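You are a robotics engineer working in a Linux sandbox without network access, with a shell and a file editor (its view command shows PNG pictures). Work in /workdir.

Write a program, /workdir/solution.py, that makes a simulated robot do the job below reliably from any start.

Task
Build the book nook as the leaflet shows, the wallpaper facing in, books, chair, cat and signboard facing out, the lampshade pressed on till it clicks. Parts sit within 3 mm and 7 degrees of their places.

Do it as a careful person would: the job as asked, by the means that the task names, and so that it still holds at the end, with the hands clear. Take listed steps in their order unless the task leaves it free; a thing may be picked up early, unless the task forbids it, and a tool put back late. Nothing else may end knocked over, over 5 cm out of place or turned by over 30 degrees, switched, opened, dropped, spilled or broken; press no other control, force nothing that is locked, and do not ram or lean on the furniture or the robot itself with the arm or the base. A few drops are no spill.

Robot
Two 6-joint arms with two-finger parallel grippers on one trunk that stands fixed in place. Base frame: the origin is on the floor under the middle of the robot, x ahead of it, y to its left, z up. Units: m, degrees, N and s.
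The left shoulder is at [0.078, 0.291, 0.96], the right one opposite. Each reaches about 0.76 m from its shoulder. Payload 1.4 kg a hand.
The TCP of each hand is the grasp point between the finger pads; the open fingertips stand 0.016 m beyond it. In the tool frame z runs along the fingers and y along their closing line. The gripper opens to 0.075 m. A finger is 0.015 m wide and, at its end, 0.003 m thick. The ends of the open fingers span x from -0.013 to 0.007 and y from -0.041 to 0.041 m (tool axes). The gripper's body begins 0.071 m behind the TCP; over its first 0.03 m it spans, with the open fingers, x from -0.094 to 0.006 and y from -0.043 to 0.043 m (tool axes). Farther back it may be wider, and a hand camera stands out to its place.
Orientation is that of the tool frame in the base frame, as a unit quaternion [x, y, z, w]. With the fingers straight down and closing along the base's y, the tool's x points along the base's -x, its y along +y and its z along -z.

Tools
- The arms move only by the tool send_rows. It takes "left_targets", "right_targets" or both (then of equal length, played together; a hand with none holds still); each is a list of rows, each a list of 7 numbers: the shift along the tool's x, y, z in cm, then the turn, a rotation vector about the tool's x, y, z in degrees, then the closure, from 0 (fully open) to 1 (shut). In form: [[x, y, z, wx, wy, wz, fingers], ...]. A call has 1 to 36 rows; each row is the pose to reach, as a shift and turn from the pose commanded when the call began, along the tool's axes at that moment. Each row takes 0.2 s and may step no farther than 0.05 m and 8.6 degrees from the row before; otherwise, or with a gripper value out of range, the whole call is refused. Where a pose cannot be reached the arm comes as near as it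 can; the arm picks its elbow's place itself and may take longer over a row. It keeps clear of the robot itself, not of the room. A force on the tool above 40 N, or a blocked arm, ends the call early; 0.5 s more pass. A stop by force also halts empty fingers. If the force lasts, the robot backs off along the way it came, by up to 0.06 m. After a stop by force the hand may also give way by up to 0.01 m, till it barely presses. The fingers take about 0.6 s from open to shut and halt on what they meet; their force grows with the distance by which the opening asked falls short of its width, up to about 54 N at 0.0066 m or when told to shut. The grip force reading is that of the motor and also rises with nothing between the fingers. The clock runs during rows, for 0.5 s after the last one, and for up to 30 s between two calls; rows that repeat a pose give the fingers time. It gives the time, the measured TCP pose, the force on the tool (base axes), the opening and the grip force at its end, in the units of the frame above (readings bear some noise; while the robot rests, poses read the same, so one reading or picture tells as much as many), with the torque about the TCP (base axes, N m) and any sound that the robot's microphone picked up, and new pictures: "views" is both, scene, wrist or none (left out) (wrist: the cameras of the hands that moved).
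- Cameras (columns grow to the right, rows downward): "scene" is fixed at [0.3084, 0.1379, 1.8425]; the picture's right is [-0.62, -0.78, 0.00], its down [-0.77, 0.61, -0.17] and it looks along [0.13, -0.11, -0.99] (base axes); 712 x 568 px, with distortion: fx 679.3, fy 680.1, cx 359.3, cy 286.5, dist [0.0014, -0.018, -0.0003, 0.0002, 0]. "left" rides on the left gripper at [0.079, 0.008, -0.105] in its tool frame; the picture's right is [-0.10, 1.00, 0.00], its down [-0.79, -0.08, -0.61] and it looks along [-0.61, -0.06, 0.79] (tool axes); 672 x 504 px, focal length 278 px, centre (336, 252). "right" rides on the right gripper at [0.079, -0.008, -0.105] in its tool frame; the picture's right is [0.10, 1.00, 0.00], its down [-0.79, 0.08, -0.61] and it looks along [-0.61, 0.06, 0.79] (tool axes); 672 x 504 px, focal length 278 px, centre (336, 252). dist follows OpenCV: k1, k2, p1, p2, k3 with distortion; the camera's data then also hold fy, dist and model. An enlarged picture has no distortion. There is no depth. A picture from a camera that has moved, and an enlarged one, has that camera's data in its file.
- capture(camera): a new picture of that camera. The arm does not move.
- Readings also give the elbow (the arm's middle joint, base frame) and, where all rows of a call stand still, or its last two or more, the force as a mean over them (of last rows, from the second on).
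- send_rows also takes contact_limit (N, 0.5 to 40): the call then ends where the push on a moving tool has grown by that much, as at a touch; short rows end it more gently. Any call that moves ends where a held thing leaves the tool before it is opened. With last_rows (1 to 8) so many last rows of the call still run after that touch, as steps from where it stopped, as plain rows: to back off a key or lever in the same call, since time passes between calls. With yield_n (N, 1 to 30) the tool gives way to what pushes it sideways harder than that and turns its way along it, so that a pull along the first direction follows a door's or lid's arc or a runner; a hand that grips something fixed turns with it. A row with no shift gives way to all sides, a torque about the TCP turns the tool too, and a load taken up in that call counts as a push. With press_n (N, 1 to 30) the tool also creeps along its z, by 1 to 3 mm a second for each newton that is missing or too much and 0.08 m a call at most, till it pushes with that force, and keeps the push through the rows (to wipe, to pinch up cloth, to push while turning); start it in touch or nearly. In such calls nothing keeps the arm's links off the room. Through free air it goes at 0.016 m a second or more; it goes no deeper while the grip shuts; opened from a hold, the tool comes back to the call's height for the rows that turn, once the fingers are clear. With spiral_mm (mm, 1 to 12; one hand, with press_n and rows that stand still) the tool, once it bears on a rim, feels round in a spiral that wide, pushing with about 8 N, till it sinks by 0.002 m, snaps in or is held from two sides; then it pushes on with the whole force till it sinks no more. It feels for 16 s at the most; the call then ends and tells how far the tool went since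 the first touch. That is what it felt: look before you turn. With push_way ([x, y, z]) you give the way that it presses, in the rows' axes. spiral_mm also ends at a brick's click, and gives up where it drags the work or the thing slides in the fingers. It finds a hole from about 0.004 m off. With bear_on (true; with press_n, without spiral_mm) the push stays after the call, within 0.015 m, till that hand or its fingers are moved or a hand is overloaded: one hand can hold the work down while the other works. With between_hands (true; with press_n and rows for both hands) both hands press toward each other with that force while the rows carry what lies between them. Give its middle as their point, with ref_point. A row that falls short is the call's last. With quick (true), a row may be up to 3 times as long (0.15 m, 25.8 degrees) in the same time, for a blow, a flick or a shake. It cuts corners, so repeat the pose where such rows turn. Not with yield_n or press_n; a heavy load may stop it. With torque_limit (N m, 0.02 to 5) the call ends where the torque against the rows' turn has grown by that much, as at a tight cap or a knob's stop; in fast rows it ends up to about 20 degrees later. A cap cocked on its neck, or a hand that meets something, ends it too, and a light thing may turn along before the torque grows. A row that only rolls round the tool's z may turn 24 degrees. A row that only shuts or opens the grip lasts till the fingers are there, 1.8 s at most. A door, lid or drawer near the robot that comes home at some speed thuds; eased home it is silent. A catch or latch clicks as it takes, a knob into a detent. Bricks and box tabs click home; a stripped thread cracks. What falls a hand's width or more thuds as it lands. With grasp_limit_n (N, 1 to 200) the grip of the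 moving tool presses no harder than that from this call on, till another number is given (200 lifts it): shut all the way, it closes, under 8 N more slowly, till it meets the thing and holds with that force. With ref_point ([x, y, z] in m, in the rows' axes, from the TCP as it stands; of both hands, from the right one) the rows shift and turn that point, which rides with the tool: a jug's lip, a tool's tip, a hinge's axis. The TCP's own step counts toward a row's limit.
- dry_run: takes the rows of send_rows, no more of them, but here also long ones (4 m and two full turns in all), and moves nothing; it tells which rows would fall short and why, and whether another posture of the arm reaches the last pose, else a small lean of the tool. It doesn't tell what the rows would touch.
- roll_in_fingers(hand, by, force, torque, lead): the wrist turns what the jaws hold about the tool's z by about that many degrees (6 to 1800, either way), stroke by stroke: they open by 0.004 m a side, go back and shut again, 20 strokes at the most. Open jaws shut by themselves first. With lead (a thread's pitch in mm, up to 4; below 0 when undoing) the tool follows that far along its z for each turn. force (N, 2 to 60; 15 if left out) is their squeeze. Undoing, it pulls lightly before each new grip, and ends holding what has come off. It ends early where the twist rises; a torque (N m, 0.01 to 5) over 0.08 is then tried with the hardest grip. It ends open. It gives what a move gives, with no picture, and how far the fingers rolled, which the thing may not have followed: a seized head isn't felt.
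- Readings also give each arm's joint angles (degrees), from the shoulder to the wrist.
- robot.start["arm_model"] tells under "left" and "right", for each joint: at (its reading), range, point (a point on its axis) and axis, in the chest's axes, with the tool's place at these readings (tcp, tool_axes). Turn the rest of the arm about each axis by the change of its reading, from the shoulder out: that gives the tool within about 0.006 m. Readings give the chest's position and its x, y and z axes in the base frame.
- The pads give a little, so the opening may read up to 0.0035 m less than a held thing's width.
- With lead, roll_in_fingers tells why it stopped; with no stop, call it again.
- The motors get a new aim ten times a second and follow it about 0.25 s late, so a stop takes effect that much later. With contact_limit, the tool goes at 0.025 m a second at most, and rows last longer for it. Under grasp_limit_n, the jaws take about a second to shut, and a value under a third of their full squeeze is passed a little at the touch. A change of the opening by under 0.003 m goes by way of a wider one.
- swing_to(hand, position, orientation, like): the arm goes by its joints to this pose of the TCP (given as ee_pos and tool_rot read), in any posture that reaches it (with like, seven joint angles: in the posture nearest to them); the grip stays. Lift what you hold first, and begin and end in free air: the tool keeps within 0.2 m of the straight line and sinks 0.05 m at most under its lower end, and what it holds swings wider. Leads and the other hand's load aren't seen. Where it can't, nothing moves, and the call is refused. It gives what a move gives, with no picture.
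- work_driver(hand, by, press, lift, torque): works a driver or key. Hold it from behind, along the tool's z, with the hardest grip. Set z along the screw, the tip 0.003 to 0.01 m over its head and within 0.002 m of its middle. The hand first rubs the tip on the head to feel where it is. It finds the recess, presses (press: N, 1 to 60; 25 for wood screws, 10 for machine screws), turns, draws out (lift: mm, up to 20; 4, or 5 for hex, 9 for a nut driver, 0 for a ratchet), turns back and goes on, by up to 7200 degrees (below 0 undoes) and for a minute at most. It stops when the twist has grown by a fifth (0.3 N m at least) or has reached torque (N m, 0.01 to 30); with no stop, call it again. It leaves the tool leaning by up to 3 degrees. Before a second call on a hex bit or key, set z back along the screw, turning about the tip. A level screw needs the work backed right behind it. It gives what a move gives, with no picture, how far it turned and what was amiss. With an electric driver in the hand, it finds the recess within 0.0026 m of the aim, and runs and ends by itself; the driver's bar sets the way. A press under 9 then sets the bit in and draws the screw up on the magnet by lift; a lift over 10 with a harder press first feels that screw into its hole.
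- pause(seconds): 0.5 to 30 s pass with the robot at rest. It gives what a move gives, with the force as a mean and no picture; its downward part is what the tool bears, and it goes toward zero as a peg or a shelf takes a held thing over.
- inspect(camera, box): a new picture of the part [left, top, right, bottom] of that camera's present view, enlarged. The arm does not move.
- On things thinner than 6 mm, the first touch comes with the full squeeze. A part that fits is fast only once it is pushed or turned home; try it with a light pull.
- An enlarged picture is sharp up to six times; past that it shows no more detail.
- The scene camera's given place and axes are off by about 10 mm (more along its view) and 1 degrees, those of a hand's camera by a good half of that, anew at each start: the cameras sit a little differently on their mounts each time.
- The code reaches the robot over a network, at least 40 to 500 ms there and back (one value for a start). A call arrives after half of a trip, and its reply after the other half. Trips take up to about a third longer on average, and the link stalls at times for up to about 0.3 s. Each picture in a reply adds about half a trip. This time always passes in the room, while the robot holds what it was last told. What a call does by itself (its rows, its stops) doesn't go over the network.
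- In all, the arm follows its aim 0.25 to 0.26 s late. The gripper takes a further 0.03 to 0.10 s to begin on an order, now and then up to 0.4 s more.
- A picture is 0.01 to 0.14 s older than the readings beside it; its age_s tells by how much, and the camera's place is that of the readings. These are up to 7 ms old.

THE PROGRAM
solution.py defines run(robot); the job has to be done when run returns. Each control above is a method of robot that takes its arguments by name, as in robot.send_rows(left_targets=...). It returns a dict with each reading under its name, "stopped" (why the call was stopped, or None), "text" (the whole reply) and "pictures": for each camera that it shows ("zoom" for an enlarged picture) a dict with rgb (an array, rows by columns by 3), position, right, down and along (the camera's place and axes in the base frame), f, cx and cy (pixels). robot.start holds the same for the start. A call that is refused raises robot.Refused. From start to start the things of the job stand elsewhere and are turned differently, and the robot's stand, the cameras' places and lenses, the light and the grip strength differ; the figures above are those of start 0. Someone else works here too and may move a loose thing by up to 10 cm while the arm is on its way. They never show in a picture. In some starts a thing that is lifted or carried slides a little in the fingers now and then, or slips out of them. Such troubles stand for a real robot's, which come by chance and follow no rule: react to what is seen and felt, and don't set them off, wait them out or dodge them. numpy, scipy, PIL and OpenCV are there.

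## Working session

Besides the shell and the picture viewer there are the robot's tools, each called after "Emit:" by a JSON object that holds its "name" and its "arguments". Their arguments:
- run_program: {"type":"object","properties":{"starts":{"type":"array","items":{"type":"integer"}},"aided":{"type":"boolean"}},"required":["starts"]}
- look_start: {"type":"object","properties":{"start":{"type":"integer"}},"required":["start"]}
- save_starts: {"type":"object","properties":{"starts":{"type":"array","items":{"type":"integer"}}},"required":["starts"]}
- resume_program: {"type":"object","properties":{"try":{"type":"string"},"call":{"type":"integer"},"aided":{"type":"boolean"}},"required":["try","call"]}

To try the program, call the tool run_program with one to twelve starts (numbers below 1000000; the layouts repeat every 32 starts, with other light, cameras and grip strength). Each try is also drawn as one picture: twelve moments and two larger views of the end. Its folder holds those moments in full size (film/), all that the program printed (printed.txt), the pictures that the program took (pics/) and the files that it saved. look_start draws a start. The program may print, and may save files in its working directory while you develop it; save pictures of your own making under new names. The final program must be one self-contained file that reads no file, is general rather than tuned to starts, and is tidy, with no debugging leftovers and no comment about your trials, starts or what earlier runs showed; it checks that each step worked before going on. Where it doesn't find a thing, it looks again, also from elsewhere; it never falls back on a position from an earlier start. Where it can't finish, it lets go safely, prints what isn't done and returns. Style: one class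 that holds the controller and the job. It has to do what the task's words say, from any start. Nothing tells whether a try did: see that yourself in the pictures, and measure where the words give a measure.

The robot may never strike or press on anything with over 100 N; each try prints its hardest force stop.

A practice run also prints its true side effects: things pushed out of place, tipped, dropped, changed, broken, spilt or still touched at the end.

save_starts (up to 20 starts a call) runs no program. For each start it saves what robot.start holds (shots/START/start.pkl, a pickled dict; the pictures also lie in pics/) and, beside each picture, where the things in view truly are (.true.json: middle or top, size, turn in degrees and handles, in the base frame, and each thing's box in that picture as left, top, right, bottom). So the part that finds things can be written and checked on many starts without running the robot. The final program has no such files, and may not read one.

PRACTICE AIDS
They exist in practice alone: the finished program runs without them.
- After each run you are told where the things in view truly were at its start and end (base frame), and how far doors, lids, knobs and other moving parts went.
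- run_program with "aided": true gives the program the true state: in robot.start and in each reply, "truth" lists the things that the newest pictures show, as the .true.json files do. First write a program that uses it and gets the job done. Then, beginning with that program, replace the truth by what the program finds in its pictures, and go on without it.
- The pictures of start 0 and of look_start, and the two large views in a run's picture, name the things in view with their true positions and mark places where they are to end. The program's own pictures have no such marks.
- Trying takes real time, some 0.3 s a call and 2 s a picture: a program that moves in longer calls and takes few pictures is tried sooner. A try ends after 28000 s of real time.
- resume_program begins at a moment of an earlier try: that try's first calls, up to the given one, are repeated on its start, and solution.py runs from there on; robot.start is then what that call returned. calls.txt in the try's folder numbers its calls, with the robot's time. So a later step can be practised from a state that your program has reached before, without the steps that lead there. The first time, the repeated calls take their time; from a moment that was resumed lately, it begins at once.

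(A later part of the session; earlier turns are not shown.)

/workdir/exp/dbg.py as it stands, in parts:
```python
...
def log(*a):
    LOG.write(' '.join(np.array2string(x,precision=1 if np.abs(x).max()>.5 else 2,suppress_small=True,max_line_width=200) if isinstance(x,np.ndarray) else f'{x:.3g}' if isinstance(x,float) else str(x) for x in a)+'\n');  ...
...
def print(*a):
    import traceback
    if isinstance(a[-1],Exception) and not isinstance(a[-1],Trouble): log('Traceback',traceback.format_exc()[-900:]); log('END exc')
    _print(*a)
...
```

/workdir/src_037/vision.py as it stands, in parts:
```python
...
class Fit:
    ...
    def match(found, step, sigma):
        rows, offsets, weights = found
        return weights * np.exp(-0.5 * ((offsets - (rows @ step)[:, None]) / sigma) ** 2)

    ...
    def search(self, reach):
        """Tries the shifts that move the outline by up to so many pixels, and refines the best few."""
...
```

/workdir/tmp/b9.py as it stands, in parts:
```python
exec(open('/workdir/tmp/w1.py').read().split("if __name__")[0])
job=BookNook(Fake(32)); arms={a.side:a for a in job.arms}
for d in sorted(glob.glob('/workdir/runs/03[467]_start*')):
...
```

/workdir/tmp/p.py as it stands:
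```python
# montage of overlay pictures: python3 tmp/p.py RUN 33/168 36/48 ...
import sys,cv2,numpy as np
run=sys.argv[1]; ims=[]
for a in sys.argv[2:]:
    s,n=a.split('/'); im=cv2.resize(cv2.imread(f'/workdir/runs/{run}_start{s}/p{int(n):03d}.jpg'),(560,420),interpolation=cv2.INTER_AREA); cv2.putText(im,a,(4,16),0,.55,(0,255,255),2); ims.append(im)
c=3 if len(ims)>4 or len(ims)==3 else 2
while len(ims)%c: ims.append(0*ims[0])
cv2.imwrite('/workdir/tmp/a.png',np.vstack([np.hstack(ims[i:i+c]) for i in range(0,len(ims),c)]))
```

```bash
cd /workdir && sed -i 's/^job=BookNook(Fake(32))/Fake.Refused=KeyError; job=BookNook(Fake(32))/' tmp/b9.py && python3 tmp/b9.py
```

```text
034_start66 ba l -1 rad  85 (-190.8,-201.7,-116.3|-199.6,-116.0) (-187.9,-200.7,-136.8|-199.5,-136.7) ( 52.6,-31.8,-146.6| 94.1,-88.6) ( 66.0,-63.4,-146.5| 64.9,-85.1) 77 => (-253.3,-13.1,-109.5|-41.1,-109.9)
034_start66 ba l  1 rad  90 (317.5,-32.1,-116.0| -4.0,-115.5) (315.5,-30.1,-136.0| -2.0,-135.9) (118.8,-98.0,-96.9|-65.0,-113.1) (117.4,-94.9,-99.6|-24.4,-110.4) 11 => (117.4, 99.6,-111.8|248.6,-111.2)
034_start66 ba l -1 rad -25 (-11.6, -1.1,12.4| -0.4,21.0) ( -0.7,  0.8, 6.0|  1.7,12.5) (  4.7,  0.2, 1.4|  0.5, 6.1) (  1.5, -0.2, 2.6| -0.1, 4.2) 3 => (  1.5, -0.6, 2.4| -0.3, 5.5)
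034_start66 ba l  1 rad -21 (-11.2,  0.9,12.4| -0.1,22.8) ( -2.1, -1.9, 6.2| -1.6,10.9) (  0.4, -0.8,-1.5| -1.2,-0.4) 2 => (  1.7,  0.5, 0.6| -0.5,-0.3)
034_start66 fr l -1 rad -35 ( -3.7, -1.0,11.6| -0.4,19.5) ( -0.6,  0.9, 6.5|  0.5,13.1) (  0.6, -0.8, 7.0| -0.8, 7.4) 2 => ( -2.0, -0.8, 7.3| -1.2, 8.8)
034_start66 fr l -1 rad -35 ( -2.8,  0.4,13.8|  0.2,22.1) (  1.4,  0.5, 5.9|  0.5,13.5) (  1.8,  0.8,-0.7|  1.3,-0.3) 2 => (  1.2, -0.0,-0.2|  0.2, 0.3)
036_start16 ba l -1 rad 111 (-391.6,  5.3,-117.1|-119.2,-116.3) (-389.6,  8.1,-136.4|-116.7,-136.3) (166.7,-24.8,-120.4|-59.2,-121.7) (154.7,-19.1,-119.8|-93.0,-120.6) 51 => (458.7,264.5,-111.8|255.9,-112.4)
036_start16 ba l  1 rad -58 ( -3.0,  0.7,11.5|  0.9,24.2) (  2.4,  0.3, 3.3|  0.0,10.5) (  1.2,  1.6,-1.0|  1.6,-0.1) 2 => (  0.8,  0.7,-0.3|  1.7, 1.0)
036_start16 fr l -1 rad -67 ( -3.2, -0.2,12.9| -0.8,22.1) (  0.9,  1.1, 6.3|  1.0,12.0) (  0.3,  0.9,-1.5|  0.3,-1.0) 2 => (  0.3,  0.9,-0.1|  0.8, 0.6)
036_start17 ba l -1 rad 127 (-473.2,-170.6,-115.3|-290.8,-114.4) (-469.4,-168.7,-136.0|-289.5,-135.1) ( 99.5,  9.2,-99.3|-124.2,-138.9) (102.1,-15.8,-96.8|-152.1,-139.7) 60 => (-493.7,105.3,-111.9|-31.6,-111.5)
036_start17 ba l -1 rad  55 ( -3.7,  1.5,14.6|  2.0,22.9) (  1.3, -0.8,-0.1| -1.0, 6.2) ( -1.6, -0.4,-0.6| -0.8,-1.3) 2 => ( -1.0,  0.0, 0.7| -0.4, 0.3)
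036_start17 fr l -1 rad  43 ( -3.4, -0.9,15.0| -0.5,23.3) (  0.7, -2.2, 5.5| -1.5,12.4) (  2.4,  0.9, 0.9|  0.0, 2.0) 2 => (  0.7,  1.5, 2.8| -0.1, 2.0)
036_start17 fr l -1 rad  43 ( -2.6, -0.4,15.3| -0.1,23.0) (  0.5, -0.8, 6.1| -0.5,12.6) (  2.0,  2.2, 0.7|  1.5, 2.3) 2 => (  0.9,  1.5, 3.5|  0.4, 1.9)
036_start17 fr l -1 rad  44 ( -4.2, -0.6,14.7| -0.0,21.7) (  2.3, -1.6,-0.8| -2.0, 5.8) (  0.6,  1.2,-0.3|  0.1, 0.3) 2 => (  0.5,  1.4, 0.9|  0.6, 0.9)
036_start18 ba l  1 rad 128 (501.2,-232.6,-119.6|-108.6,-118.9) (502.5,-230.8,-134.8|-106.7,-134.7) (103.4,-128.3,-130.5|  9.0,-110.3) ( 90.2,-160.6,-131.2|-19.8,-107.0) 48 => (521.7,-16.0,-111.6|122.1,-108.1)
036_start18 ba l -1 rad  58 ( -2.4,  1.0,13.1|  0.4,21.5) (  5.2, -1.5, 0.1| -1.7, 9.1) (  2.2, -0.8,-0.5| -0.6, 1.6) 2 => (  0.8, -0.1, 1.0| -0.4, 1.6)
036_start18 fr l -1 rad  51 ( -1.8,  0.2,14.7|  0.3,22.8) (  3.2, -1.9, 0.0| -2.1, 7.4) ( -0.2, -1.0, 0.5| -0.8, 0.5) 2 => ( -0.3,  0.1, 0.9| -0.4, 1.2)
037_start15 ba l -1 rad -84 (401.6,-232.3,-114.3|-84.5,-114.0) (400.0,-230.8,-136.9|-83.2,-136.0) ( 15.1,-71.3,-133.5| 35.0,-113.0) (  5.5,-38.3,-132.2| 69.0,-112.9) 45 => (432.6,-375.1,-114.6|-227.4,-114.1)
037_start15 ba l  1 rad-140 ( -3.6, -1.0,14.6| -0.4,23.1) (  0.4,  0.2, 6.9| -0.7,13.8) (  1.9, -2.2, 6.5| -2.7, 8.1) 2 => (  2.6, -1.6, 8.6| -2.3, 9.1)
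037_start15 ba l -1 rad-143 ( -7.2, -1.0,10.8| -0.3,24.9) ( -3.2, -3.1, 8.8| -3.0,13.0) ( -2.4, -2.3, 9.0| -1.4, 7.1) 2 => ( -2.4, -2.3, 9.1| -2.4, 8.9)
037_start15 ba l  1 rad-140 ( -3.8,  0.7,15.2|  0.1,22.7) (  1.7,  1.0, 5.9|  0.6,13.6) (  1.4, -1.6, 1.3| -1.1, 2.3) 2 => (  1.7, -1.4, 3.8| -1.1, 1.6)
037_start15 fr l -1 rad-136 ( -3.3, -0.7,11.7| -0.9,23.8) ( -1.1, -3.6, 8.8| -3.2,12.9) ( -2.3, -3.2, 9.2| -2.4, 7.2) 2 => ( -4.1, -2.1, 9.4| -2.4, 9.1)
037_start15 fr l -1 rad-136 ( -2.0, -0.7,11.2| -0.9,23.4) (  0.1, -2.8, 8.7| -2.6,13.5) ( -1.8, -2.7, 9.4| -2.3, 7.5) 2 => ( -2.3, -1.9, 9.7| -2.3, 9.2)
037_start15 fr l -1 rad-135 ( -2.5,  0.4,11.9| -0.0,24.3) ( -1.5, -2.5, 8.7| -2.3,13.0) ( -1.1, -3.2, 9.2| -1.8, 7.6) 2 => ( -2.7, -2.4, 9.6| -1.8, 9.3)
037_start15 fr l -1 rad-135 ( -2.6, -3.4,12.3| -2.7,24.8) ( -1.0, -5.5, 9.5| -5.0,13.2) ( -1.9, -4.8, 9.6| -4.3, 8.1) 2 => ( -2.7, -3.8, 9.6| -4.2, 9.6)
037_start15 fr l -1 rad-135 ( -2.1,  0.2,10.8|  1.0,23.4) ( -1.0, -2.3, 9.5| -2.0,13.5) ( -1.0, -2.3,10.1| -1.6, 7.8) 2 => ( -2.2, -1.1, 9.7| -1.1, 9.5)
037_start15 fr l -1 rad-135 ( -3.2, -0.1,10.8| -0.1,22.7) ( -2.0, -1.0, 8.8| -1.4,13.7) ( -2.9, -2.0, 9.3| -1.5, 7.5) 2 => ( -3.2, -2.3, 9.7| -2.4, 9.5)
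037_start15 fr l -1 rad-134 ( -1.6, -3.9,10.9| -3.5,23.4) ( -0.5, -6.8, 9.0| -6.4,12.7) ( -0.2, -7.1, 9.7| -6.2, 8.0) 2 => ( -2.1, -5.8, 9.7| -5.7, 9.7)
037_start15 fr l -1 rad-135 ( -1.8,  2.7,10.9|  3.0,23.2) ( -0.4, -0.3, 9.4| -0.5,13.4) ( -2.7, -1.1,10.1|  0.1, 8.0) 2 => ( -2.7, -0.3, 9.7|  0.3, 9.4)
037_start15 fr l -1 rad-120 ( 73.9,-208.7,-118.0|-94.0,-116.2) ( 70.7,-209.7,-135.6|-95.4,-135.0) 1 => ( 73.1,-209.3,-114.9|-94.9,-113.8)
037_start15 fr l -1 rad-134 ( -3.1, -1.1,13.0| -1.1,25.0) ( -1.5, -3.5, 9.0| -3.4,13.4) ( -1.6, -3.7, 9.5| -2.7, 7.9) 2 => ( -2.6, -2.7, 9.8| -2.2, 9.4)
037_start15 fr l -1 rad-134 ( -1.6, -0.1,10.3|  0.5,23.5) ( -1.4, -3.5, 9.2| -3.4,12.7) ( -1.9, -4.0, 9.8| -2.8, 8.0) 2 => ( -2.4, -3.4, 9.9| -2.6, 9.6)
037_start15 fr l -1 rad-133 ( -1.8, -0.8,10.5| -0.5,23.7) ( -0.4, -3.8, 9.6| -3.4,13.7) ( -2.0, -3.4, 9.9| -2.7, 8.3) 2 => ( -2.2, -3.6, 9.8| -2.9, 9.6)
037_start15 fr l -1 rad-133 ( -2.4, -2.1,10.0| -1.8,22.9) ( -1.5, -5.2, 9.1| -5.2,13.2) ( -2.8, -5.4, 9.7| -4.3, 7.9) 2 => ( -3.5, -4.8, 9.9| -4.3, 9.6)
037_start15 fr l -1 rad-133 ( -2.0,  1.4,10.4|  1.3,23.6) ( -0.1, -1.7, 9.4| -1.4,13.9) ( -1.4, -2.5,10.3| -1.4, 7.9) 2 => ( -2.6, -1.4, 9.9| -0.9, 9.5)
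037_start15 fr l -1 rad-132 ( -2.9,  0.3,11.8|  0.1,23.9) ( -1.3, -0.9, 8.4| -1.5,13.6) ( -3.5, -1.3, 8.7| -1.0, 7.4) 2 => ( -2.4, -2.5, 9.6| -1.7, 9.6)
037_start15 fr l -1 rad-132 ( -3.0, -2.9, 9.6| -3.3,22.6) ( -0.3, -6.5, 9.3| -5.9,13.6) ( -1.3, -6.0, 9.9| -5.0, 7.9) 2 => ( -3.0, -4.9, 9.8| -4.6, 9.6)
037_start15 fr l -1 rad-132 ( -1.9,  2.5,10.4|  2.4,23.0) ( -0.3, -0.9, 9.0| -0.8,13.2) ( -1.0, -1.8, 9.6| -0.1, 7.6) 2 => ( -2.3, -0.5, 9.7|  0.5, 9.5)
037_start15 fr l -1 rad-119 ( 73.7,-210.8,-114.6|-96.3,-114.3) ( 71.9,-209.5,-135.4|-95.0,-135.1) 1 => ( 73.3,-211.0,-112.6|-96.2,-112.6)
037_start15 fr l -1 rad-132 ( -2.9, -1.0,11.4| -0.9,24.1) ( -1.3, -3.3, 8.4| -3.4,12.3) ( -2.5, -3.5, 9.3| -2.5, 7.4) 2 => ( -2.6, -3.0, 9.6| -2.0, 9.4)
037_start15 fr l -1 rad-131 ( -2.7,  0.3,10.1| -0.4,23.2) ( -0.7, -2.3, 9.1| -2.4,13.9) ( -2.2, -2.8,10.0| -1.7, 7.9) 2 => ( -2.8, -2.6, 9.7| -1.7, 9.5)
037_start15 fr l -1 rad-131 ( -2.6,  0.1,10.4| -0.1,23.2) ( -2.3, -2.3, 9.2| -2.3,12.8) ( -1.5, -4.2,10.0| -2.4, 7.7) 2 => ( -3.0, -2.9, 9.8| -1.4, 9.5)
037_start15 fr l -1 rad-130 ( -2.4, -1.4, 9.5| -1.3,22.7) ( -1.3, -5.0, 8.8| -4.3,13.2) ( -0.8, -5.6,10.1| -3.8, 7.7) 2 => ( -2.6, -4.2, 9.6| -3.5, 9.6)
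037_start15 fr l -1 rad-130 ( -2.5,  1.2,10.9|  1.8,23.3) ( -2.5, -1.2, 8.4| -1.0,12.4) ( -1.0, -2.2, 9.6| -0.8, 7.5) 2 => ( -2.6, -1.1, 9.3| -0.2, 9.3)
037_start15 fr l -1 rad-130 ( -2.1, -0.7,11.1| -0.9,23.6) (  0.5, -3.9, 8.8| -3.6,14.1) ( -2.3, -4.0, 9.8| -3.2, 7.4) 2 => ( -2.6, -2.9, 9.5| -2.5, 9.2)
037_start15 fr l -1 rad-129 ( -1.5, -2.7, 9.9| -3.5,22.7) ( -1.7, -5.9, 9.0| -6.0,12.6) ( -2.7, -6.2,10.1| -5.1, 7.2) 2 => ( -2.6, -5.9, 9.7| -5.0, 9.1)
037_start15 fr l -1 rad-129 ( -3.3,  2.1,10.6|  2.2,23.5) ( -1.7, -0.4, 8.7| -0.2,12.9) ( -2.3, -1.5,10.3| -0.0, 7.3) 2 => ( -3.4, -0.6, 9.9|  0.1, 9.0)
037_start15 fr l -1 rad-122 ( 45.3,-204.7,-114.5|-90.0,-113.8) ( 44.2,-205.1,-134.8|-90.6,-134.6) 1 => ( 44.9,-205.1,-112.5|-90.4,-112.2)
037_start15 fr l -1 rad-130 ( -2.7,  1.2,10.4|  0.4,23.7) ( -2.1, -2.0, 9.2| -2.5,12.9) ( -2.5, -3.8,10.6| -2.4, 7.4) 2 => ( -3.1, -2.7, 9.6| -1.8, 9.2)
037_start15 fr l -1 rad-129 ( -3.5,  1.6,10.7|  0.7,23.1) ( -0.4, -2.8, 8.6| -2.6,13.5) ( -2.2, -4.6, 9.7| -2.8, 6.9) 2 => ( -2.8, -3.2,10.2| -1.8, 8.4)
037_start15 fr l -1 rad-129 ( -2.8,  0.4,10.3|  0.5,24.4) ( -1.4, -3.0, 9.3| -3.1,13.6) ( -3.1, -3.5,10.6| -2.9, 7.7) 2 => ( -3.2, -3.0,10.3| -2.9, 8.4)
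037_start15 fr l -1 rad-128 ( -3.1, -1.5, 9.4| -2.4,23.6) ( -1.5, -4.5, 9.2| -4.8,13.7) ( -3.0, -5.2,10.4| -4.0, 7.5) 2 => ( -3.3, -4.7,10.3| -4.0, 8.5)
037_start15 fr l -1 rad-128 ( -3.7,  1.4,12.0|  0.7,22.6) ( -0.4, -1.0, 8.5| -1.6,12.8) ( -3.0, -1.7, 9.7| -1.1, 6.9) 2 => ( -3.4, -0.4, 9.9| -0.3, 8.2)
037_start15 fr l -1 rad-127 ( -1.7,  0.4,12.7|  0.9,21.3) ( -1.3, -3.3, 9.0| -3.4,12.9) ( -3.9, -3.7,11.0| -2.9, 7.3) 2 => ( -2.3, -2.9, 9.2| -2.2, 8.9)
037_start15 fr l -1 rad-127 ( -4.1, -2.6,13.1| -2.8,21.6) ( -0.9, -6.2, 8.6| -6.3,13.0) ( -3.7, -6.4,10.1| -5.6, 6.8) 2 => ( -2.9, -5.5, 9.4| -5.1, 9.0)
037_start15 fr l -1 rad-127 ( -3.9,  3.7,12.3|  3.3,21.8) ( -0.7,  1.3, 9.0|  0.3,13.8) ( -4.0, -0.8,10.6| -0.2, 6.8) 2 => ( -4.7, -0.0, 9.9| -0.1, 8.7)
037_start15 fr l -1 rad-128 (-92.5,-154.4,-117.9|-102.8,-116.2) (-93.7,-153.1,-135.1|-102.0,-134.7) 1 => (-93.0,-152.5,-114.9|-101.9,-113.7)
037_start15 fr l -1 rad-128 ( -3.2, -0.6,13.3|  0.1,21.8) ( -0.8, -3.0, 8.3| -2.8,13.4) ( -4.1, -2.4,10.5| -2.3, 6.7) 2 => ( -2.3, -2.8, 9.0| -2.4, 9.1)
037_start15 fr l -1 rad-127 ( -4.3,  0.5,14.9| -0.1,22.7) ( -1.0, -3.0, 8.6| -3.1,12.9) ( -3.5, -3.4,10.6| -2.6, 7.0) 2 => ( -3.6, -2.4, 9.3| -2.3, 8.9)
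037_start15 fr l -1 rad-127 ( -3.5,  0.5,13.3|  1.1,22.5) ( -0.1, -2.8, 8.3| -2.6,13.3) ( -3.8, -2.7,10.2| -2.3, 5.9) 2 => ( -2.1, -2.8, 9.2| -1.9, 9.0)
037_start15 fr l -1 rad-126 ( -3.2, -0.7,12.4| -1.0,21.6) ( -1.1, -1.6, 8.7| -3.0,13.8) ( -6.0, -1.7,10.5| -2.6, 6.5) 2 => ( -4.0, -2.7, 9.7| -3.6, 8.6)
037_start15 fr l -1 rad-126 ( -4.3,  1.9,14.5|  1.4,23.0) ( -1.0, -1.1, 8.9| -1.5,13.5) ( -4.7, -1.4,11.0| -1.0, 6.7) 2 => ( -5.0, -0.1,10.5| -0.9, 8.5)
037_start15 fr l -1 rad-125 ( -3.0,  0.6,12.6|  1.3,21.7) ( -0.8, -2.2, 8.0| -3.1,12.7) ( -4.0, -3.1, 9.9| -2.6, 6.1) 2 => ( -2.4, -2.6,11.9| -2.4,25.2)
037_start15 fr l -1 rad-125 ( -2.4, -2.6,11.9| -2.4,25.2) ( -0.4, -5.8, 9.0| -6.8,13.6) ( -5.0, -6.9,10.4| -6.3, 6.2) 2 => ( -5.9, -7.0, 6.1| -5.8, 8.3)
037_start19 ba l  1 rad  29 ( 46.7,340.9,-112.4|262.2,-112.3) ( 47.9,338.5,-135.1|259.7,-134.5) (139.2,359.5,-131.9|281.3,-127.7) (-21.5,-31.7,-118.7|-65.8,-121.4) 49 => (382.8,291.2,-113.8|142.2,-112.7)
037_start19 ba l -1 rad  57 ( -2.2, -0.0,14.3| -0.1,23.0) (  1.3, -0.5, 6.7| -0.6,13.9) (  5.7,  1.2, 4.1|  0.8, 7.3) (  1.3, -0.2, 0.4| -0.8, 0.1) 3 => (  0.8,  0.1, 1.4|  0.1, 0.9)
037_start19 fr l -1 rad  43 ( -3.2,  0.8,15.6|  1.4,23.6) (  2.3,  0.6, 1.9|  0.2, 8.4) (  0.7,  0.9, 1.2|  0.7, 0.9) 2 => (  2.0, -0.3, 1.1|  0.0, 1.1)
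037_start20 ba l -1 rad 107 (-384.9,102.2,-117.0|-38.3,-115.9) (-383.0,103.6,-136.3|-37.4,-136.2) ( 27.9, 27.6,-124.8|-101.8,-120.2) ( 53.3,  9.0,-124.4|-137.4,-118.9) 48 => (-200.4,-489.8,-116.1|-439.2,-112.2)
037_start20 ba l -1 rad 133 ( -3.4,  0.0,10.1| -0.4,23.0) ( -0.2,  1.5, 7.0|  1.7,12.2) (  1.7,  1.0, 2.4|  0.9, 3.1) 2 => (  1.0,  0.8, 3.1|  1.1, 7.5)
037_start20 ba l  1 rad 129 ( -3.0,  0.1,13.6|  0.2,21.0) (  0.7, -1.1, 6.4| -0.6,13.4) (  5.7,  1.3, 4.6|  1.1, 8.5) ( -0.3, -0.0,-0.1|  0.4, 0.8) 3 => (  0.5, -0.2, 0.8|  0.4, 1.6)
037_start20 fr l -1 rad 145 ( -3.4,  0.4,11.7|  0.3,24.6) (  0.0,  1.2, 5.9|  1.5,11.5) ( -1.2,  1.5, 7.5|  1.0, 5.5) 2 => ( -1.8,  1.2, 8.2|  0.6, 8.9)
037_start20 fr l -1 rad 145 ( -2.5,  0.0,11.0|  0.4,23.7) (  2.7,  0.9, 0.8|  0.8, 8.2) (  0.6, -0.5, 0.2| -1.0, 0.1) 2 => (  0.2, -0.2, 0.8| -1.0, 1.8)
037_start64 ba l  1 rad 125 (538.4,-211.4,-116.1|-77.0,-114.6) (538.3,-210.5,-135.7|-76.0,-135.4) (103.7,-130.8,-132.0|  6.4,-111.8) (104.2,-169.8,-131.8|-32.7,-109.5) 47 => (526.6, 16.3,-113.9|149.9,-114.6)
037_start64 ba l -1 rad  68 ( -3.1, -0.0,13.2|  0.1,22.4) (  1.9, -1.2, 6.3| -1.7,12.6) (  0.6, -1.0,-0.9| -0.9,-0.5) 2 => (  1.1,  0.2, 0.0| -0.3, 0.4)
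037_start64 fr l -1 rad  59 ( -2.6,  0.5,14.6|  0.6,23.9) (  1.4, -1.6, 5.3| -2.0,11.7) ( -0.7, -0.5, 1.4| -0.2, 1.6) 2 => ( -1.2, -0.1, 0.5|  0.5, 2.6)
037_start68 ba l  1 rad-107 ( -4.8,  0.3,13.8|  0.2,23.4) (  4.5,  2.1, 3.2|  2.4,11.7) (  7.7, -1.2, 3.7|  0.5, 9.3) (  7.7, -3.3, 3.6| -1.8, 9.1) 4 => (  5.5, -5.4, 8.4| -6.7, 8.4)
037_start68 ba l -1 rad-114 (-14.9,  1.2,10.8|  0.8,21.5) ( -0.4, -2.5, 5.8| -3.8,11.2) ( -3.1, -2.2, 6.7| -3.2, 3.1) 2 => ( -3.7, -3.2, 8.4| -2.5, 8.3)
037_start68 ba l  1 rad-105 ( -4.8, -0.0,11.3|  0.3,20.8) (  3.9,  1.1, 4.5|  1.5,13.9) (  6.4, -1.4, 3.8| -0.1, 9.2) (  4.7, -3.6, 4.4| -2.9, 9.5) 4 => (  4.9, -5.3, 8.1| -7.6, 4.5)
037_start68 ba l -1 rad-111 (-14.3, -1.1,12.0| -0.8,22.6) (  1.1, -1.5, 2.8| -1.5, 9.2) (  2.4, -1.0,-4.4| -0.3,-2.6) 2 => (  0.3, -0.7,-1.7|  0.5,-1.5)
037_start68 fr l -1 rad-122 ( -2.8, -0.2,13.6| -0.3,25.0) (  2.6, -1.6, 6.6| -1.9,13.6) ( -0.1, -0.7,-2.2| -1.1,-2.1) 2 => ( -0.3,  0.4,-1.0|  0.4,-0.3)
037_start70 ba l  1 rad 131 (458.3,-180.5,-115.1|-68.4,-114.8) (455.8,-180.3,-134.7|-68.3,-135.1) (101.7,-134.9,-104.5| -1.9,-144.4) ( 97.5,-170.5,-104.2|-34.4,-143.4) 50 => (447.9, 38.5,-114.3|167.9,-114.8)
037_start70 ba l -1 rad  82 ( -3.4, -0.0,11.9|  0.6,21.6) (  4.0, -1.7, 1.3| -1.5, 9.7) (  2.0, -1.2,-1.5| -1.2,-0.5) 2 => (  1.3, -0.6,-0.1| -0.4, 0.7)
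037_start70 fr l -1 rad  72 ( -2.3,  1.3,15.2|  1.0,24.4) (  1.3,  0.9, 5.2|  0.5,11.0) (  6.1,  1.8, 5.3|  2.0, 9.0) (  4.1,  1.8, 1.3|  2.9, 5.0) 4 => (  3.2,  1.5, 1.0|  2.8, 6.5)
037_start70 fr l -1 rad  72 ( -2.5, -0.2,11.6| -0.2,22.4) ( -0.0,  0.0, 6.0| -0.3,11.2) (  3.5,  1.4, 6.0|  1.9, 8.2) 2 => (  3.4,  0.8, 7.0|  1.2, 8.7)
037_start70 fr l -1 rad  72 ( -4.1, -0.8,13.0|  0.1,22.0) (  3.3, -1.4,-1.0| -1.4, 7.0) (  1.2,  0.3,-1.5| -0.5, 0.0) 2 => (  1.1,  0.5,-0.4| -0.6, 0.9)
037_start71 ba l -1 rad  80 (-296.4, -8.9,-114.5|130.5,-114.0) (-296.8,-10.2,-135.0|129.3,-134.8) ( 30.5,-66.0,-145.8|-34.9,-86.5) ( 22.8,-114.9,-145.0|-46.5,-87.0) 48 => (101.1,312.3,-110.6|325.1,-110.7)
037_start71 ba l  1 rad -25 ( -2.0,  0.4,10.3|  0.8,23.4) ( -0.3, -1.4, 7.6| -1.4,12.3) ( -1.5, -1.1, 3.9| -0.4, 2.5) 2 => ( -1.8, -0.4, 2.7| -0.3, 5.3)
037_start71 ba l  1 rad -25 ( -4.4,  0.1,11.2| -0.4,27.1) ( -1.8, -0.9, 8.4| -0.9,12.7) ( -3.2, -0.0, 8.6| -0.5, 5.9) 2 => ( -3.3,  0.9, 8.7|  0.3, 7.4)
037_start71 ba l -1 rad -28 ( -4.4, -0.1,15.0| -1.0,22.2) ( -0.8,  1.4, 4.6|  1.7,10.3) (  6.3, -0.5, 5.1|  0.3,10.2) (  3.4, -1.3, 5.3| -1.8, 9.5) 4 => (  6.5, -2.1, 7.6| -2.0, 9.5)
037_start71 ba l  1 rad -26 (-10.0,  0.2,12.3|  0.2,25.5) (  2.4, -0.7, 1.3|  0.4, 8.4) (  0.4,  0.7,-0.3|  1.0,-0.7) 2 => (  0.5,  0.8, 0.5|  1.4, 0.3)
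037_start71 fr r -1 rad  46 ( -3.5,  0.2,13.4|  0.9,21.5) (  0.3, -0.5, 6.2| -0.1,12.4) (  0.5,  0.3, 6.6|  0.6, 7.2) 2 => ( -0.7,  1.5, 6.1|  1.1, 9.0)
037_start71 fr r -1 rad  45 ( -1.7,  0.8,13.2|  0.7,22.3) (  1.7, -0.8, 4.7| -0.7,12.2) (  0.5, -1.1,-0.9| -1.2,-0.3) 2 => (  0.5, -0.5,-1.7| -0.7, 0.4)
037_start72 ba l  1 rad 142 (614.4,-244.1,-115.2|-120.5,-114.9) (610.8,-241.6,-132.8|-117.9,-132.9) (103.5,-130.5,-106.1|  2.6,-146.5) ( 88.8,-162.3,-105.4|-21.6,-145.2) 70 => (589.3,118.0,-111.2|267.1,-111.9)
037_start72 ba l -1 rad  52 ( -3.6,  0.2,12.8| -0.1,21.4) (  0.7, -1.7, 6.0| -1.0,13.0) (  0.7, -0.2,-1.1| -0.7,-0.6) 2 => (  1.5,  0.2, 0.1| -0.6, 0.6)
037_start72 fr l -1 rad  40 ( -2.4, -0.5,13.1| -0.3,21.2) (  0.7, -2.3, 4.8| -2.3,11.7) (  4.5,  0.8, 5.0| -0.1, 8.1) (  2.1,  1.5, 4.9|  1.7, 7.8) 4 => (  2.4,  3.2, 6.7|  3.3, 7.8)
037_start72 fr l -1 rad  41 ( -3.9,  0.1,14.6| -0.1,22.2) (  0.5, -1.4, 4.9| -1.5,11.4) (  3.4,  1.1, 4.9|  0.6, 7.7) (  2.5,  1.4, 5.0|  1.3, 7.8) 4 => (  1.3,  0.6,-0.2| -0.0, 0.6)
037_start75 ba l -1 rad  71 ( -4.0,  1.2,14.3|  1.9,23.4) (  3.6, -1.7,-0.6| -1.8, 6.8) ( -0.4,  0.3,-0.5| -0.3,-0.1) 2 => ( -0.8,  0.3,-0.6|  0.4, 0.6)
037_start75 fr l -1 rad  63 ( -3.6, -0.3,14.0|  0.2,23.2) (  0.1, -0.9, 6.2| -1.3,11.7) (  1.1,  0.2, 6.7|  0.9, 8.0) 2 => (  1.6,  0.0, 7.1|  0.8, 8.0)
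037_start75 fr l -1 rad  64 ( -3.0, -0.3,13.8|  0.5,23.2) (  0.0, -1.0, 5.6| -1.3,10.9) (  0.8,  0.3, 6.1|  0.2, 8.0) (  0.5,  1.1, 6.2|  1.1, 7.9) 4 => ( -1.2,  1.6, 6.7|  2.0, 8.4)
037_start75 fr l -1 rad  64 ( -4.2, -0.2,13.6| -0.2,23.0) ( -0.6, -1.6, 6.1| -1.6,11.6) (  1.0,  0.2, 6.5| -0.1, 7.9) 2 => (  0.1,  0.4, 6.7|  0.8, 7.9)
037_start75 fr l -1 rad  64 ( -3.6,  1.1,12.9|  1.5,21.1) (  0.6, -0.1, 5.8| -0.2,11.2) (  0.9,  1.7, 6.3|  1.0, 8.0) 2 => ( -1.2,  1.6, 6.7|  1.2, 8.4)
037_start75 fr l -1 rad  64 ( -2.4, -2.4,13.0| -2.0,22.4) ( -0.9, -1.9, 5.4| -2.3,10.0) (  2.2, -0.5, 5.8| -0.5, 8.0) (  0.9,  0.1, 5.8|  0.6, 7.8) 4 => ( -0.7,  0.5, 6.6|  1.0, 8.4)
037_start75 fr l -1 rad  64 ( -3.0, -0.3,13.6| -0.3,22.0) ( -0.1, -1.3, 5.2| -1.5,10.2) (  1.8,  0.2, 4.9| -0.2, 6.7) ( -0.2,  0.1,-0.8| -0.1,-0.5) 3 => (  0.1, -0.2,-1.5| -0.2,-0.2)
```

```bash
cd /workdir && cat > tmp/h9.py <<'EOF'
import re,glob,numpy as np
num=lambda s:np.array([float(x) for x in re.findall(r'-?\d+\.?\d*',s)])
for d in sorted(glob.glob('/workdir/runs/03[67]_start*')):
    L=open(d+'/log.txt').read().split('\n'); take=None
    for i,l in enumerate(L):
        if '> take' in l: take=l
        m=re.match(r'\s*> (mount|set_down)',l)
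        if m and take:
            j=i-1; fits=[]
            while 'fit p' in L[j] and (not fits or L[j].split()[1]==fits[-1].split()[1]): fits.append(L[j]); j-=1
            for f in fits[::-1]:
                mm=re.match(r'\s*fit (p\d+) (\w) (.*) (\d\.\d\d) n(\d+) d \[(.*)\] sd \[(.*)\]',f)
                v,sd=num(mm[6]),num(mm[7])
                if np.linalg.norm(v[:3])>2.6 and not mm[3].endswith('wall'): print(d[-11:],mm[1],mm[3],mm[4],v,sd[:3],re.search(r'lean.*skew -?\d+',take)[0])
            take=None
EOF
python3 tmp/h9.py; python3 tmp/p.py 037 14/103 14/104 14/105 14/107
```

```text
036_start16 p101 lampshade 0.77 [-2.5 -0.1  0.8 -0.3  0.7 -0.4] [0.7 1.  0.5] lean 30 head 0 skew 0
036_start16 p101 lampshade 0.75 [-2.7  0.1  0.8 -0.1  0.7 -0.5] [1.5 1.1 2.7] lean 30 head 0 skew 0
036_start18 p135 table disc 0.82 [-2.9  0.1  1.3 -0.7  0.2  0.1] [0.7 1.2 0.6] lean 47 head 0 skew 0
037_start14 p104 armchair 0.93 [ 0.3 -1.4  5.1 -1.  -0.7 -0.8] [1.  1.  0.7] lean 0 head 270 skew 0
037_start15 p105 armchair 0.78 [-0.2 -1.4  2.3  0.9  0.2  0. ] [1.1 0.9 0.6] lean 37.5 head 270 skew 0
037_start15 p105 armchair 0.79 [-0.2 -1.4  2.3  0.7  0.2  0.1] [1.4 2.4 2.7] lean 37.5 head 270 skew 0
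037_start15 p105 armchair 0.80 [-0.2 -1.4  2.3  0.7  0.2  0.1] [1.4 2.4 6.1] lean 37.5 head 270 skew 0
037_start20 p217 cat 0.68 [-1.1 -0.1 -2.7  0.8  3.3  0.5] [2.6 1.3 6.1] lean 7.5 head 180 skew 0
037_start49 p137 table disc 0.77 [-2.2  0.2  1.5 -0.4  0.3  0. ] [1.  1.1 0.8] lean 37.5 head 0 skew 0
037_start49 p137 table disc 0.79 [-2.6  0.1  1.6 -0.4  0.4  0.4] [1.7 1.2 2.7] lean 37.5 head 0 skew 0
037_start49 p137 table disc 0.79 [-2.6  0.1  1.6 -0.4  0.4  0.4] [1.7 1.2 6.1] lean 37.5 head 0 skew 0
037_start68 p168 teapot 0.71 [ 1.1 -0.9 -3.6  1.9 -0.9  0.3] [1.4 1.3 2.8] lean 0 head 315 skew 0
037_start68 p168 teapot 0.71 [ 1.1 -0.9 -3.7  1.9 -0.9  0.4] [1.4 1.3 6.1] lean 0 head 315 skew 0
037_start75 p94 blue shelf 0.60 [-3.3 -1.2  3.8 -0.8 10.6  1.6] [2.3 1.2 2.7] lean 43 head 180 skew 0
037_start75 p94 blue shelf 0.59 [-2.9 -0.8  4.2 -0.3 11.2  1.2] [2.3 1.2 6.1] lean 43 head 180 skew 0
```

View /workdir/tmp/a.png

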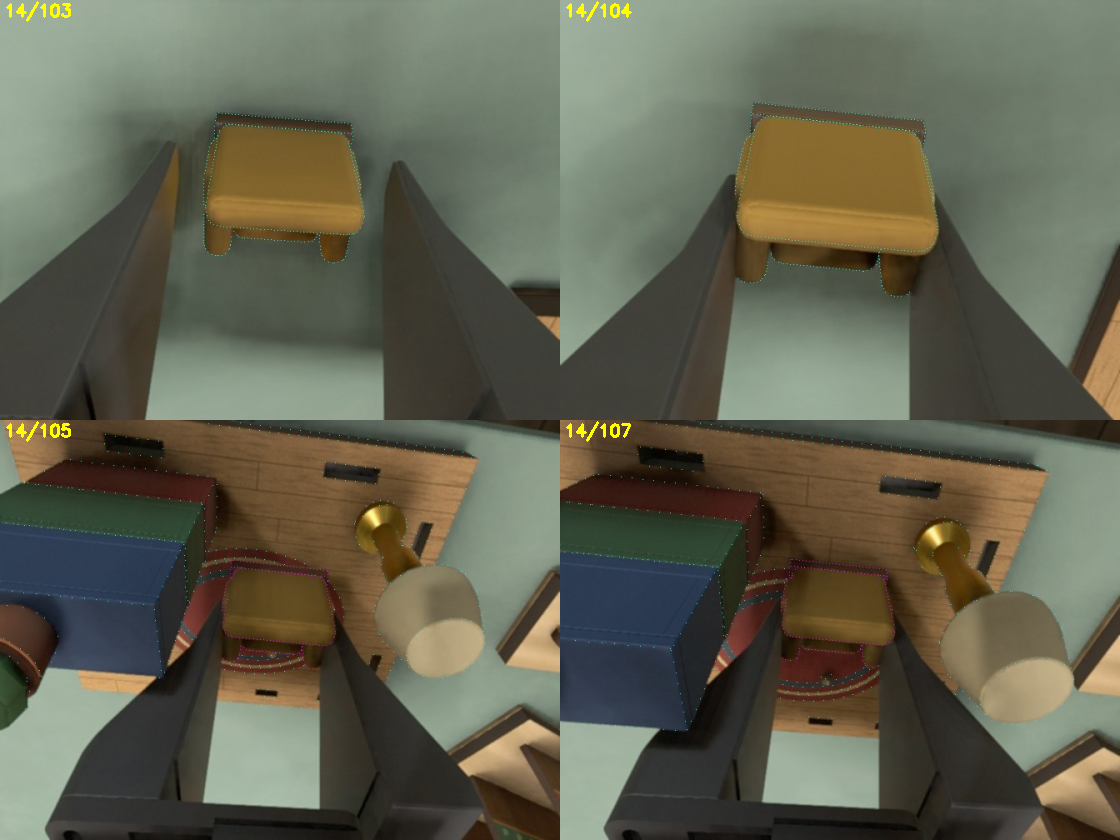

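```bash
cd /workdir && cat tmp/x1.py; cat tmp/p.py; grep -n "footstool" runs/037_start20/log.txt | cut -c1-170 | sed -n 1,45p; grep -n "table disc" runs/037_start75/log.txt | cut -c1-170 | sed -n 1,30p
```

```text
import sys; __name__='x'; exec(open('/workdir/tmp/w1.py').read())
for d in sorted(glob.glob('/workdir/runs/037_start*')+glob.glob('/workdir/runs/036_start*')):
    B={}
    for f in rd(d+'/fits.pkl'): B.setdefault(f['eye'],f['balance'])
    out=[]
    for e in ('scene','left','right'):
        if e in B:
            ms=[]
            fs=[f for f in rd(d+'/fits.pkl') if f['eye']==e and not f['held'] and abs(f['pose'][2,3]-.74)<.004 and f['name']!='leaflet']
            for f in fs[::max(1,len(fs)//4)][:4]:
                l=logs(pic(d,f['n'])['rgb'][::4,::4]).reshape(-1,3); l=l[l.mean(1)>np.percentile(l.mean(1),40)]
                ms.append(np.median(chroma(l+B[e])-chroma(logs(MAT)),0))
            out.append(f'{e[0]} bal {chroma(B[e]).round(2)} rest {np.array(ms).round(2).T.tolist()}'.replace('000000','')[:150] if ms else '')
            out[-1]=f'{e[0]} bal{chroma(B[e])} res r'+' '.join(f'{m[0]:.2f}' for m in ms)+' b'+' '.join(f'{m[1]:.2f}' for m in ms)
    print(d[-11:],' | '.join(out))
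# montage of overlay pictures: python3 tmp/p.py RUN 33/168 36/48 ...
import sys,cv2,numpy as np
run=sys.argv[1]; ims=[]
for a in sys.argv[2:]:
    s,n=a.split('/'); im=cv2.resize(cv2.imread(f'/workdir/runs/{run}_start{s}/p{int(n):03d}.jpg'),(560,420),interpolation=cv2.INTER_AREA); cv2.putText(im,a,(4,16),0,.55,(0,255,255),2); ims.append(im)
c=3 if len(ims)>4 or len(ims)==3 else 2
while len(ims)%c: ims.append(0*ims[0])
cv2.imwrite('/workdir/tmp/a.png',np.vstack([np.hstack(ims[i:i+c]) for i in range(0,len(ims),c)]))
142:      fit p49 s footstool 0.99 n36 d [-3.8  3.9 -0.  -0.   0.  -0. ] sd [2.8 3.7 0.6 0.1 0.1 0.2] 0.0s
143:    recognise footstool 1.41 [349.1 -76.5 740.   -0. ]
144:      fit p49 s footstool 0.99 n36 d [ 0.   -0.01 -0.02 -0.    0.   -0.  ] sd [2.7 3.7 0.6 0.1 0.1 0.2] 0.0s
517:> take right footstool lean 7.5 head 15 skew 0 [347.9 -77.3 740.   -0. ] t661 c340 cpu67
518:      fit p158 r footstool 0.50 n170 d [ 0.1  1.6 -0.2  0.2 -0.1  0.1] sd [1.7 1.7 1.2 0.3 0.3 0.3] 0.0s
519:      fit p158 r footstool 0.49 n170 d [ 0.2  1.6 -0.2  0.1 -0.   0. ] sd [5.3 5.3 1.2 0.3 0.3 0.3] 0.0s
520:!! TROUBLE the footstool is not where it was t669 c342 p158
522:  > explore ['footstool'] t678 c345 cpu67
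523:      fit p161 r footstool 0.91 n106 d [ 0.6  5.1 -4.6 -0.4  0.4  0. ] sd [2.5 5.1 1.5 0.2 0.3 0.3] 0.0s
524:    recognise footstool 1.45 [345.8 -85.8 740.    0. ]
525:      fit p161 r footstool 0.90 n106 d [ 1.1  7.2 -4.6 -0.4  0.4  0. ] sd [2.5 5.1 1.5 0.2 0.3 0.3] 0.0s
526:> take right footstool lean 7.5 head 30 skew 0 [348.  -80.7 739.9   0. ] t686 c348 cpu68
527:      fit p162 r footstool 0.35 n139 d [-0.1  6.  -0.1  0.2 -0.1  0.1] sd [2.5 3.  1.2 0.3 0.3 0.3] 0.0s
528:      fit p162 r footstool 0.34 n139 d [-0.   6.  -0.1  0.1 -0.   0. ] sd [5.6 5.8 1.2 0.3 0.3 0.3] 0.0s
529:!! TROUBLE the footstool is not where it was t692 c350 p162
531:      fit p164 s footstool 0.98 n26 d [-4.4  4.9 -0.  -0.   0.  -0. ] sd [2.8 3.7 0.6 0.1 0.1 0.1] 0.0s
532:    recognise footstool 1.32 [347.9 -77.3 740.    0. ]
533:      fit p164 s footstool 0.94 n26 d [-0.01  0.04 -0.01 -0.    0.    0.  ] sd [2.7 3.7 0.6 0.1 0.1 0.1] 0.0s
535:> take right footstool lean 7.5 head 0 skew 0 [347.9 -77.3 740.    0. ] t701 c354 cpu69
536:      fit p165 r footstool 0.51 n180 d [ 0.3  2.1 -0.3  0.2 -0.1  0.1] sd [1.7 1.7 1.2 0.3 0.3 0.3] 0.0s
537:      fit p165 r footstool 0.51 n172 d [ 0.4  2.1 -0.5  0.1  0.   0. ] sd [5.3 5.3 1.2 0.3 0.3 0.3] 0.0s
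538:!! TROUBLE the footstool is not where it was t710 c356 p165
540:      fit p167 s footstool 0.94 n26 d [-4.5  5.1 -0.  -0.   0.   0. ] sd [2.8 3.7 0.6 0.1 0.1 0.1] 0.0s
541:    recognise footstool 1.29 [347.9 -77.3 740.    0. ]
542:      fit p167 s footstool 0.97 n26 d [-0.01 -0.04 -0.01 -0.    0.   -0.  ] sd [2.7 3.7 0.6 0.1 0.1 0.1] 0.0s
544:> take right footstool lean 7.5 head 345 skew 0 [347.9 -77.3 740.    0. ] t719 c360 cpu71
545:      fit p168 r footstool 0.51 n177 d [ 0.2  1.8 -0.1  0.2 -0.   0.1] sd [1.8 1.7 1.2 0.3 0.3 0.3] 0.0s
546:      fit p168 r footstool 0.53 n169 d [ 0.2  1.8 -0.3  0.1 -0.  -0. ] sd [5.3 5.3 1.2 0.3 0.3 0.3] 0.0s
547:!! TROUBLE the footstool is not where it was t727 c362 p168
549:      fit p170 s footstool 0.97 n26 d [-4.4  5.1 -0.  -0.   0.  -0. ] sd [2.8 3.7 0.6 0.1 0.1 0.1] 0.0s
550:    recognise footstool 1.32 [347.9 -77.3 740.    0. ]
551:      fit p170 s footstool 0.94 n26 d [-0.01  0.05 -0.01 -0.    0.    0.  ] sd [2.7 3.7 0.6 0.1 0.1 0.1] 0.0s
553:> take right footstool lean 7.5 head 330 skew 0 [347.9 -77.3 740.    0. ] t736 c366 cpu72
554:      fit p171 r footstool 0.54 n168 d [ 0.2  1.6  0.   0.2 -0.1  0.1] sd [1.8 1.7 1.2 0.3 0.3 0.3] 0.0s
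555:      fit p171 r footstool 0.54 n161 d [ 0.2  1.6 -0.   0.1 -0.1 -0. ] sd [5.3 5.3 1.2 0.3 0.3 0.3] 0.0s
556:!! TROUBLE the footstool is not where it was t744 c368 p171
558:      fit p173 s footstool 0.94 n26 d [-4.6  5.5 -0.  -0.   0.   0. ] sd [2.8 3.7 0.6 0.1 0.1 0.1] 0.0s
559:    recognise footstool 1.29 [347.9 -77.3 740.    0. ]
560:      fit p173 s footstool 0.97 n26 d [-0.01 -0.04 -0.01 -0.    0.   -0.  ] sd [2.7 3.7 0.6 0.1 0.1 0.1] 0.0s
562:> take right footstool lean 7.5 head 315 skew 0 [347.9 -77.3 740.    0. ] t753 c372 cpu73
563:      fit p174 r footstool 0.59 n164 d [ 0.6  1.2 -0.   0.1 -0.1  0.1] sd [1.8 1.7 1.2 0.3 0.3 0.3] 0.0s
564:      fit p174 r footstool 0.59 n164 d [ 0.6  1.2 -0.1  0.   0.   0. ] sd [5.3 5.3 1.2 0.3 0.3 0.3] 0.0s
565:      fit p175 r footstool 0.41 n161 d [-0.4  0.2 -0.5 -0.1  0.   0.1] sd [0.7 0.6 0.7 0.2 0.2 0.3] 0.0s
566:      fit p176 r footstool 0.82 n173 d [-0.4  0.4 -0.8 -0.  -0.2  0.2] sd [1.  1.  0.9 1.  1.  0.9] 0.0s
567:      fit p176 r footstool 0.83 n174 d [-0.4  0.4 -0.8 -0.  -0.2  0.6] sd [1.4 1.4 2.8 4.6 4.6 2.2] 0.0s
57:      fit p15 s table disc 0.93 n103 d [-0.2 -4.2 -0.7  0.  -0.  -0. ] sd [2.7 2.7 0.6 0.1 0.1 0.9] 0.0s
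58:    recognise table disc 1.53 [429.7 -53.2 740.   -0. ]
59:      fit p15 s table disc 0.94 n103 d [ 0.1 -0.2 -0.7  0.  -0.  -0.1] sd [2.7 2.7 0.6 0.1 0.1 0.9] 0.0s
578:> take left table disc lean 37.5 head 315 skew 0 [431.1 -45.2 740.   -0. ] t893 c371 cpu97
579:      fit p148 l table disc 0.58 n198 d [ 0.1 -1.9  2.8 -0.4 -0.4 -0.2] sd [1.8 1.8 1.8 0.3 0.3 0.3] 0.0s
580:      fit p148 l table disc 0.58 n198 d [ 0.1 -1.9  2.8 -0.4 -0.5 -0. ] sd [5.3 5.3 1.8 0.3 0.3 0.3] 0.0s
581:!! TROUBLE the table disc is not where it was t899 c373 p148
583:      fit p150 s table disc 0.93 n103 d [-0.6 -4.  -0.6  0.  -0.  -0. ] sd [2.7 2.7 0.6 0.1 0.1 0.1] 0.0s
584:    recognise table disc 1.53 [431.1 -45.2 740.   -0. ]
585:      fit p150 s table disc 0.94 n103 d [ 0.1 -0.2 -0.7  0.  -0.  -0. ] sd [2.7 2.7 0.6 0.1 0.1 0.1] 0.0s
587:> take left table disc lean 37.5 head 330 skew 0 [431.1 -45.3 740.   -0. ] t912 c378 cpu98
588:      fit p151 l table disc 0.56 n196 d [ 0.5 -1.7  3.7 -0.4 -0.5 -0. ] sd [1.7 1.8 1.8 0.3 0.3 0.3] 0.0s
589:      fit p151 l table disc 0.57 n196 d [ 0.5 -1.7  3.7 -0.5 -0.6  0.1] sd [5.3 5.3 1.8 0.3 0.3 0.3] 0.0s
590:!! TROUBLE the table disc is not where it was t925 c381 p151
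592:      fit p153 s table disc 0.94 n103 d [-0.8 -4.  -0.6  0.  -0.  -0. ] sd [2.7 2.7 0.6 0.1 0.1 0.1] 0.0s
593:    recognise table disc 1.54 [431.1 -45.2 740.   -0. ]
594:      fit p153 s table disc 0.94 n103 d [ 0.  -0.1 -0.6  0.  -0.  -0. ] sd [2.7 2.7 0.6 0.1 0.1 0.1] 0.0s
596:> take left table disc lean 37.5 head 345 skew 0 [431.1 -45.2 740.   -0. ] t938 c386 cpu99
597:      fit p154 l table disc 0.60 n195 d [-0.  -1.4  2.2 -0.2 -0.5 -0. ] sd [1.7 1.9 1.8 0.3 0.2 0.3] 0.0s
598:      fit p154 l table disc 0.60 n195 d [-0.  -1.4  2.3 -0.3 -0.5  0.1] sd [5.3 5.3 1.8 0.3 0.2 0.3] 0.0s
599:!! TROUBLE the table disc is not where it was t950 c389 p154
601:      fit p156 s table disc 0.93 n103 d [-0.6 -4.1 -0.6  0.  -0.  -0. ] sd [2.7 2.7 0.6 0.1 0.1 0.1] 0.0s
602:    recognise table disc 1.53 [431.1 -45.2 740.   -0. ]
603:      fit p156 s table disc 0.93 n103 d [ 0.  -0.1 -0.6  0.  -0.  -0. ] sd [2.7 2.7 0.6 0.1 0.1 0.1] 0.0s
605:> take left table disc lean 37.5 head 300 skew 0 [431.1 -45.3 740.   -0. ] t962 c394 cpu100
606:      fit p157 l table disc 0.49 n204 d [ 0.7 -0.9  2.4 -0.3 -0.3 -0. ] sd [1.8 1.7 1.8 0.2 0.3 0.3] 0.0s
607:      fit p157 l table disc 0.50 n204 d [ 0.7 -0.9  2.4 -0.4 -0.3  0. ] sd [5.3 5.3 1.8 0.2 0.3 0.3] 0.0s
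608:!! TROUBLE the table disc is not where it was t975 c397 p157
610:      fit p159 s table disc 0.92 n103 d [-0.6 -4.  -0.6  0.  -0.  -0. ] sd [2.7 2.7 0.6 0.1 0.1 0.1] 0.0s
611:    recognise table disc 1.52 [431.1 -45.2 740.   -0. ]
```

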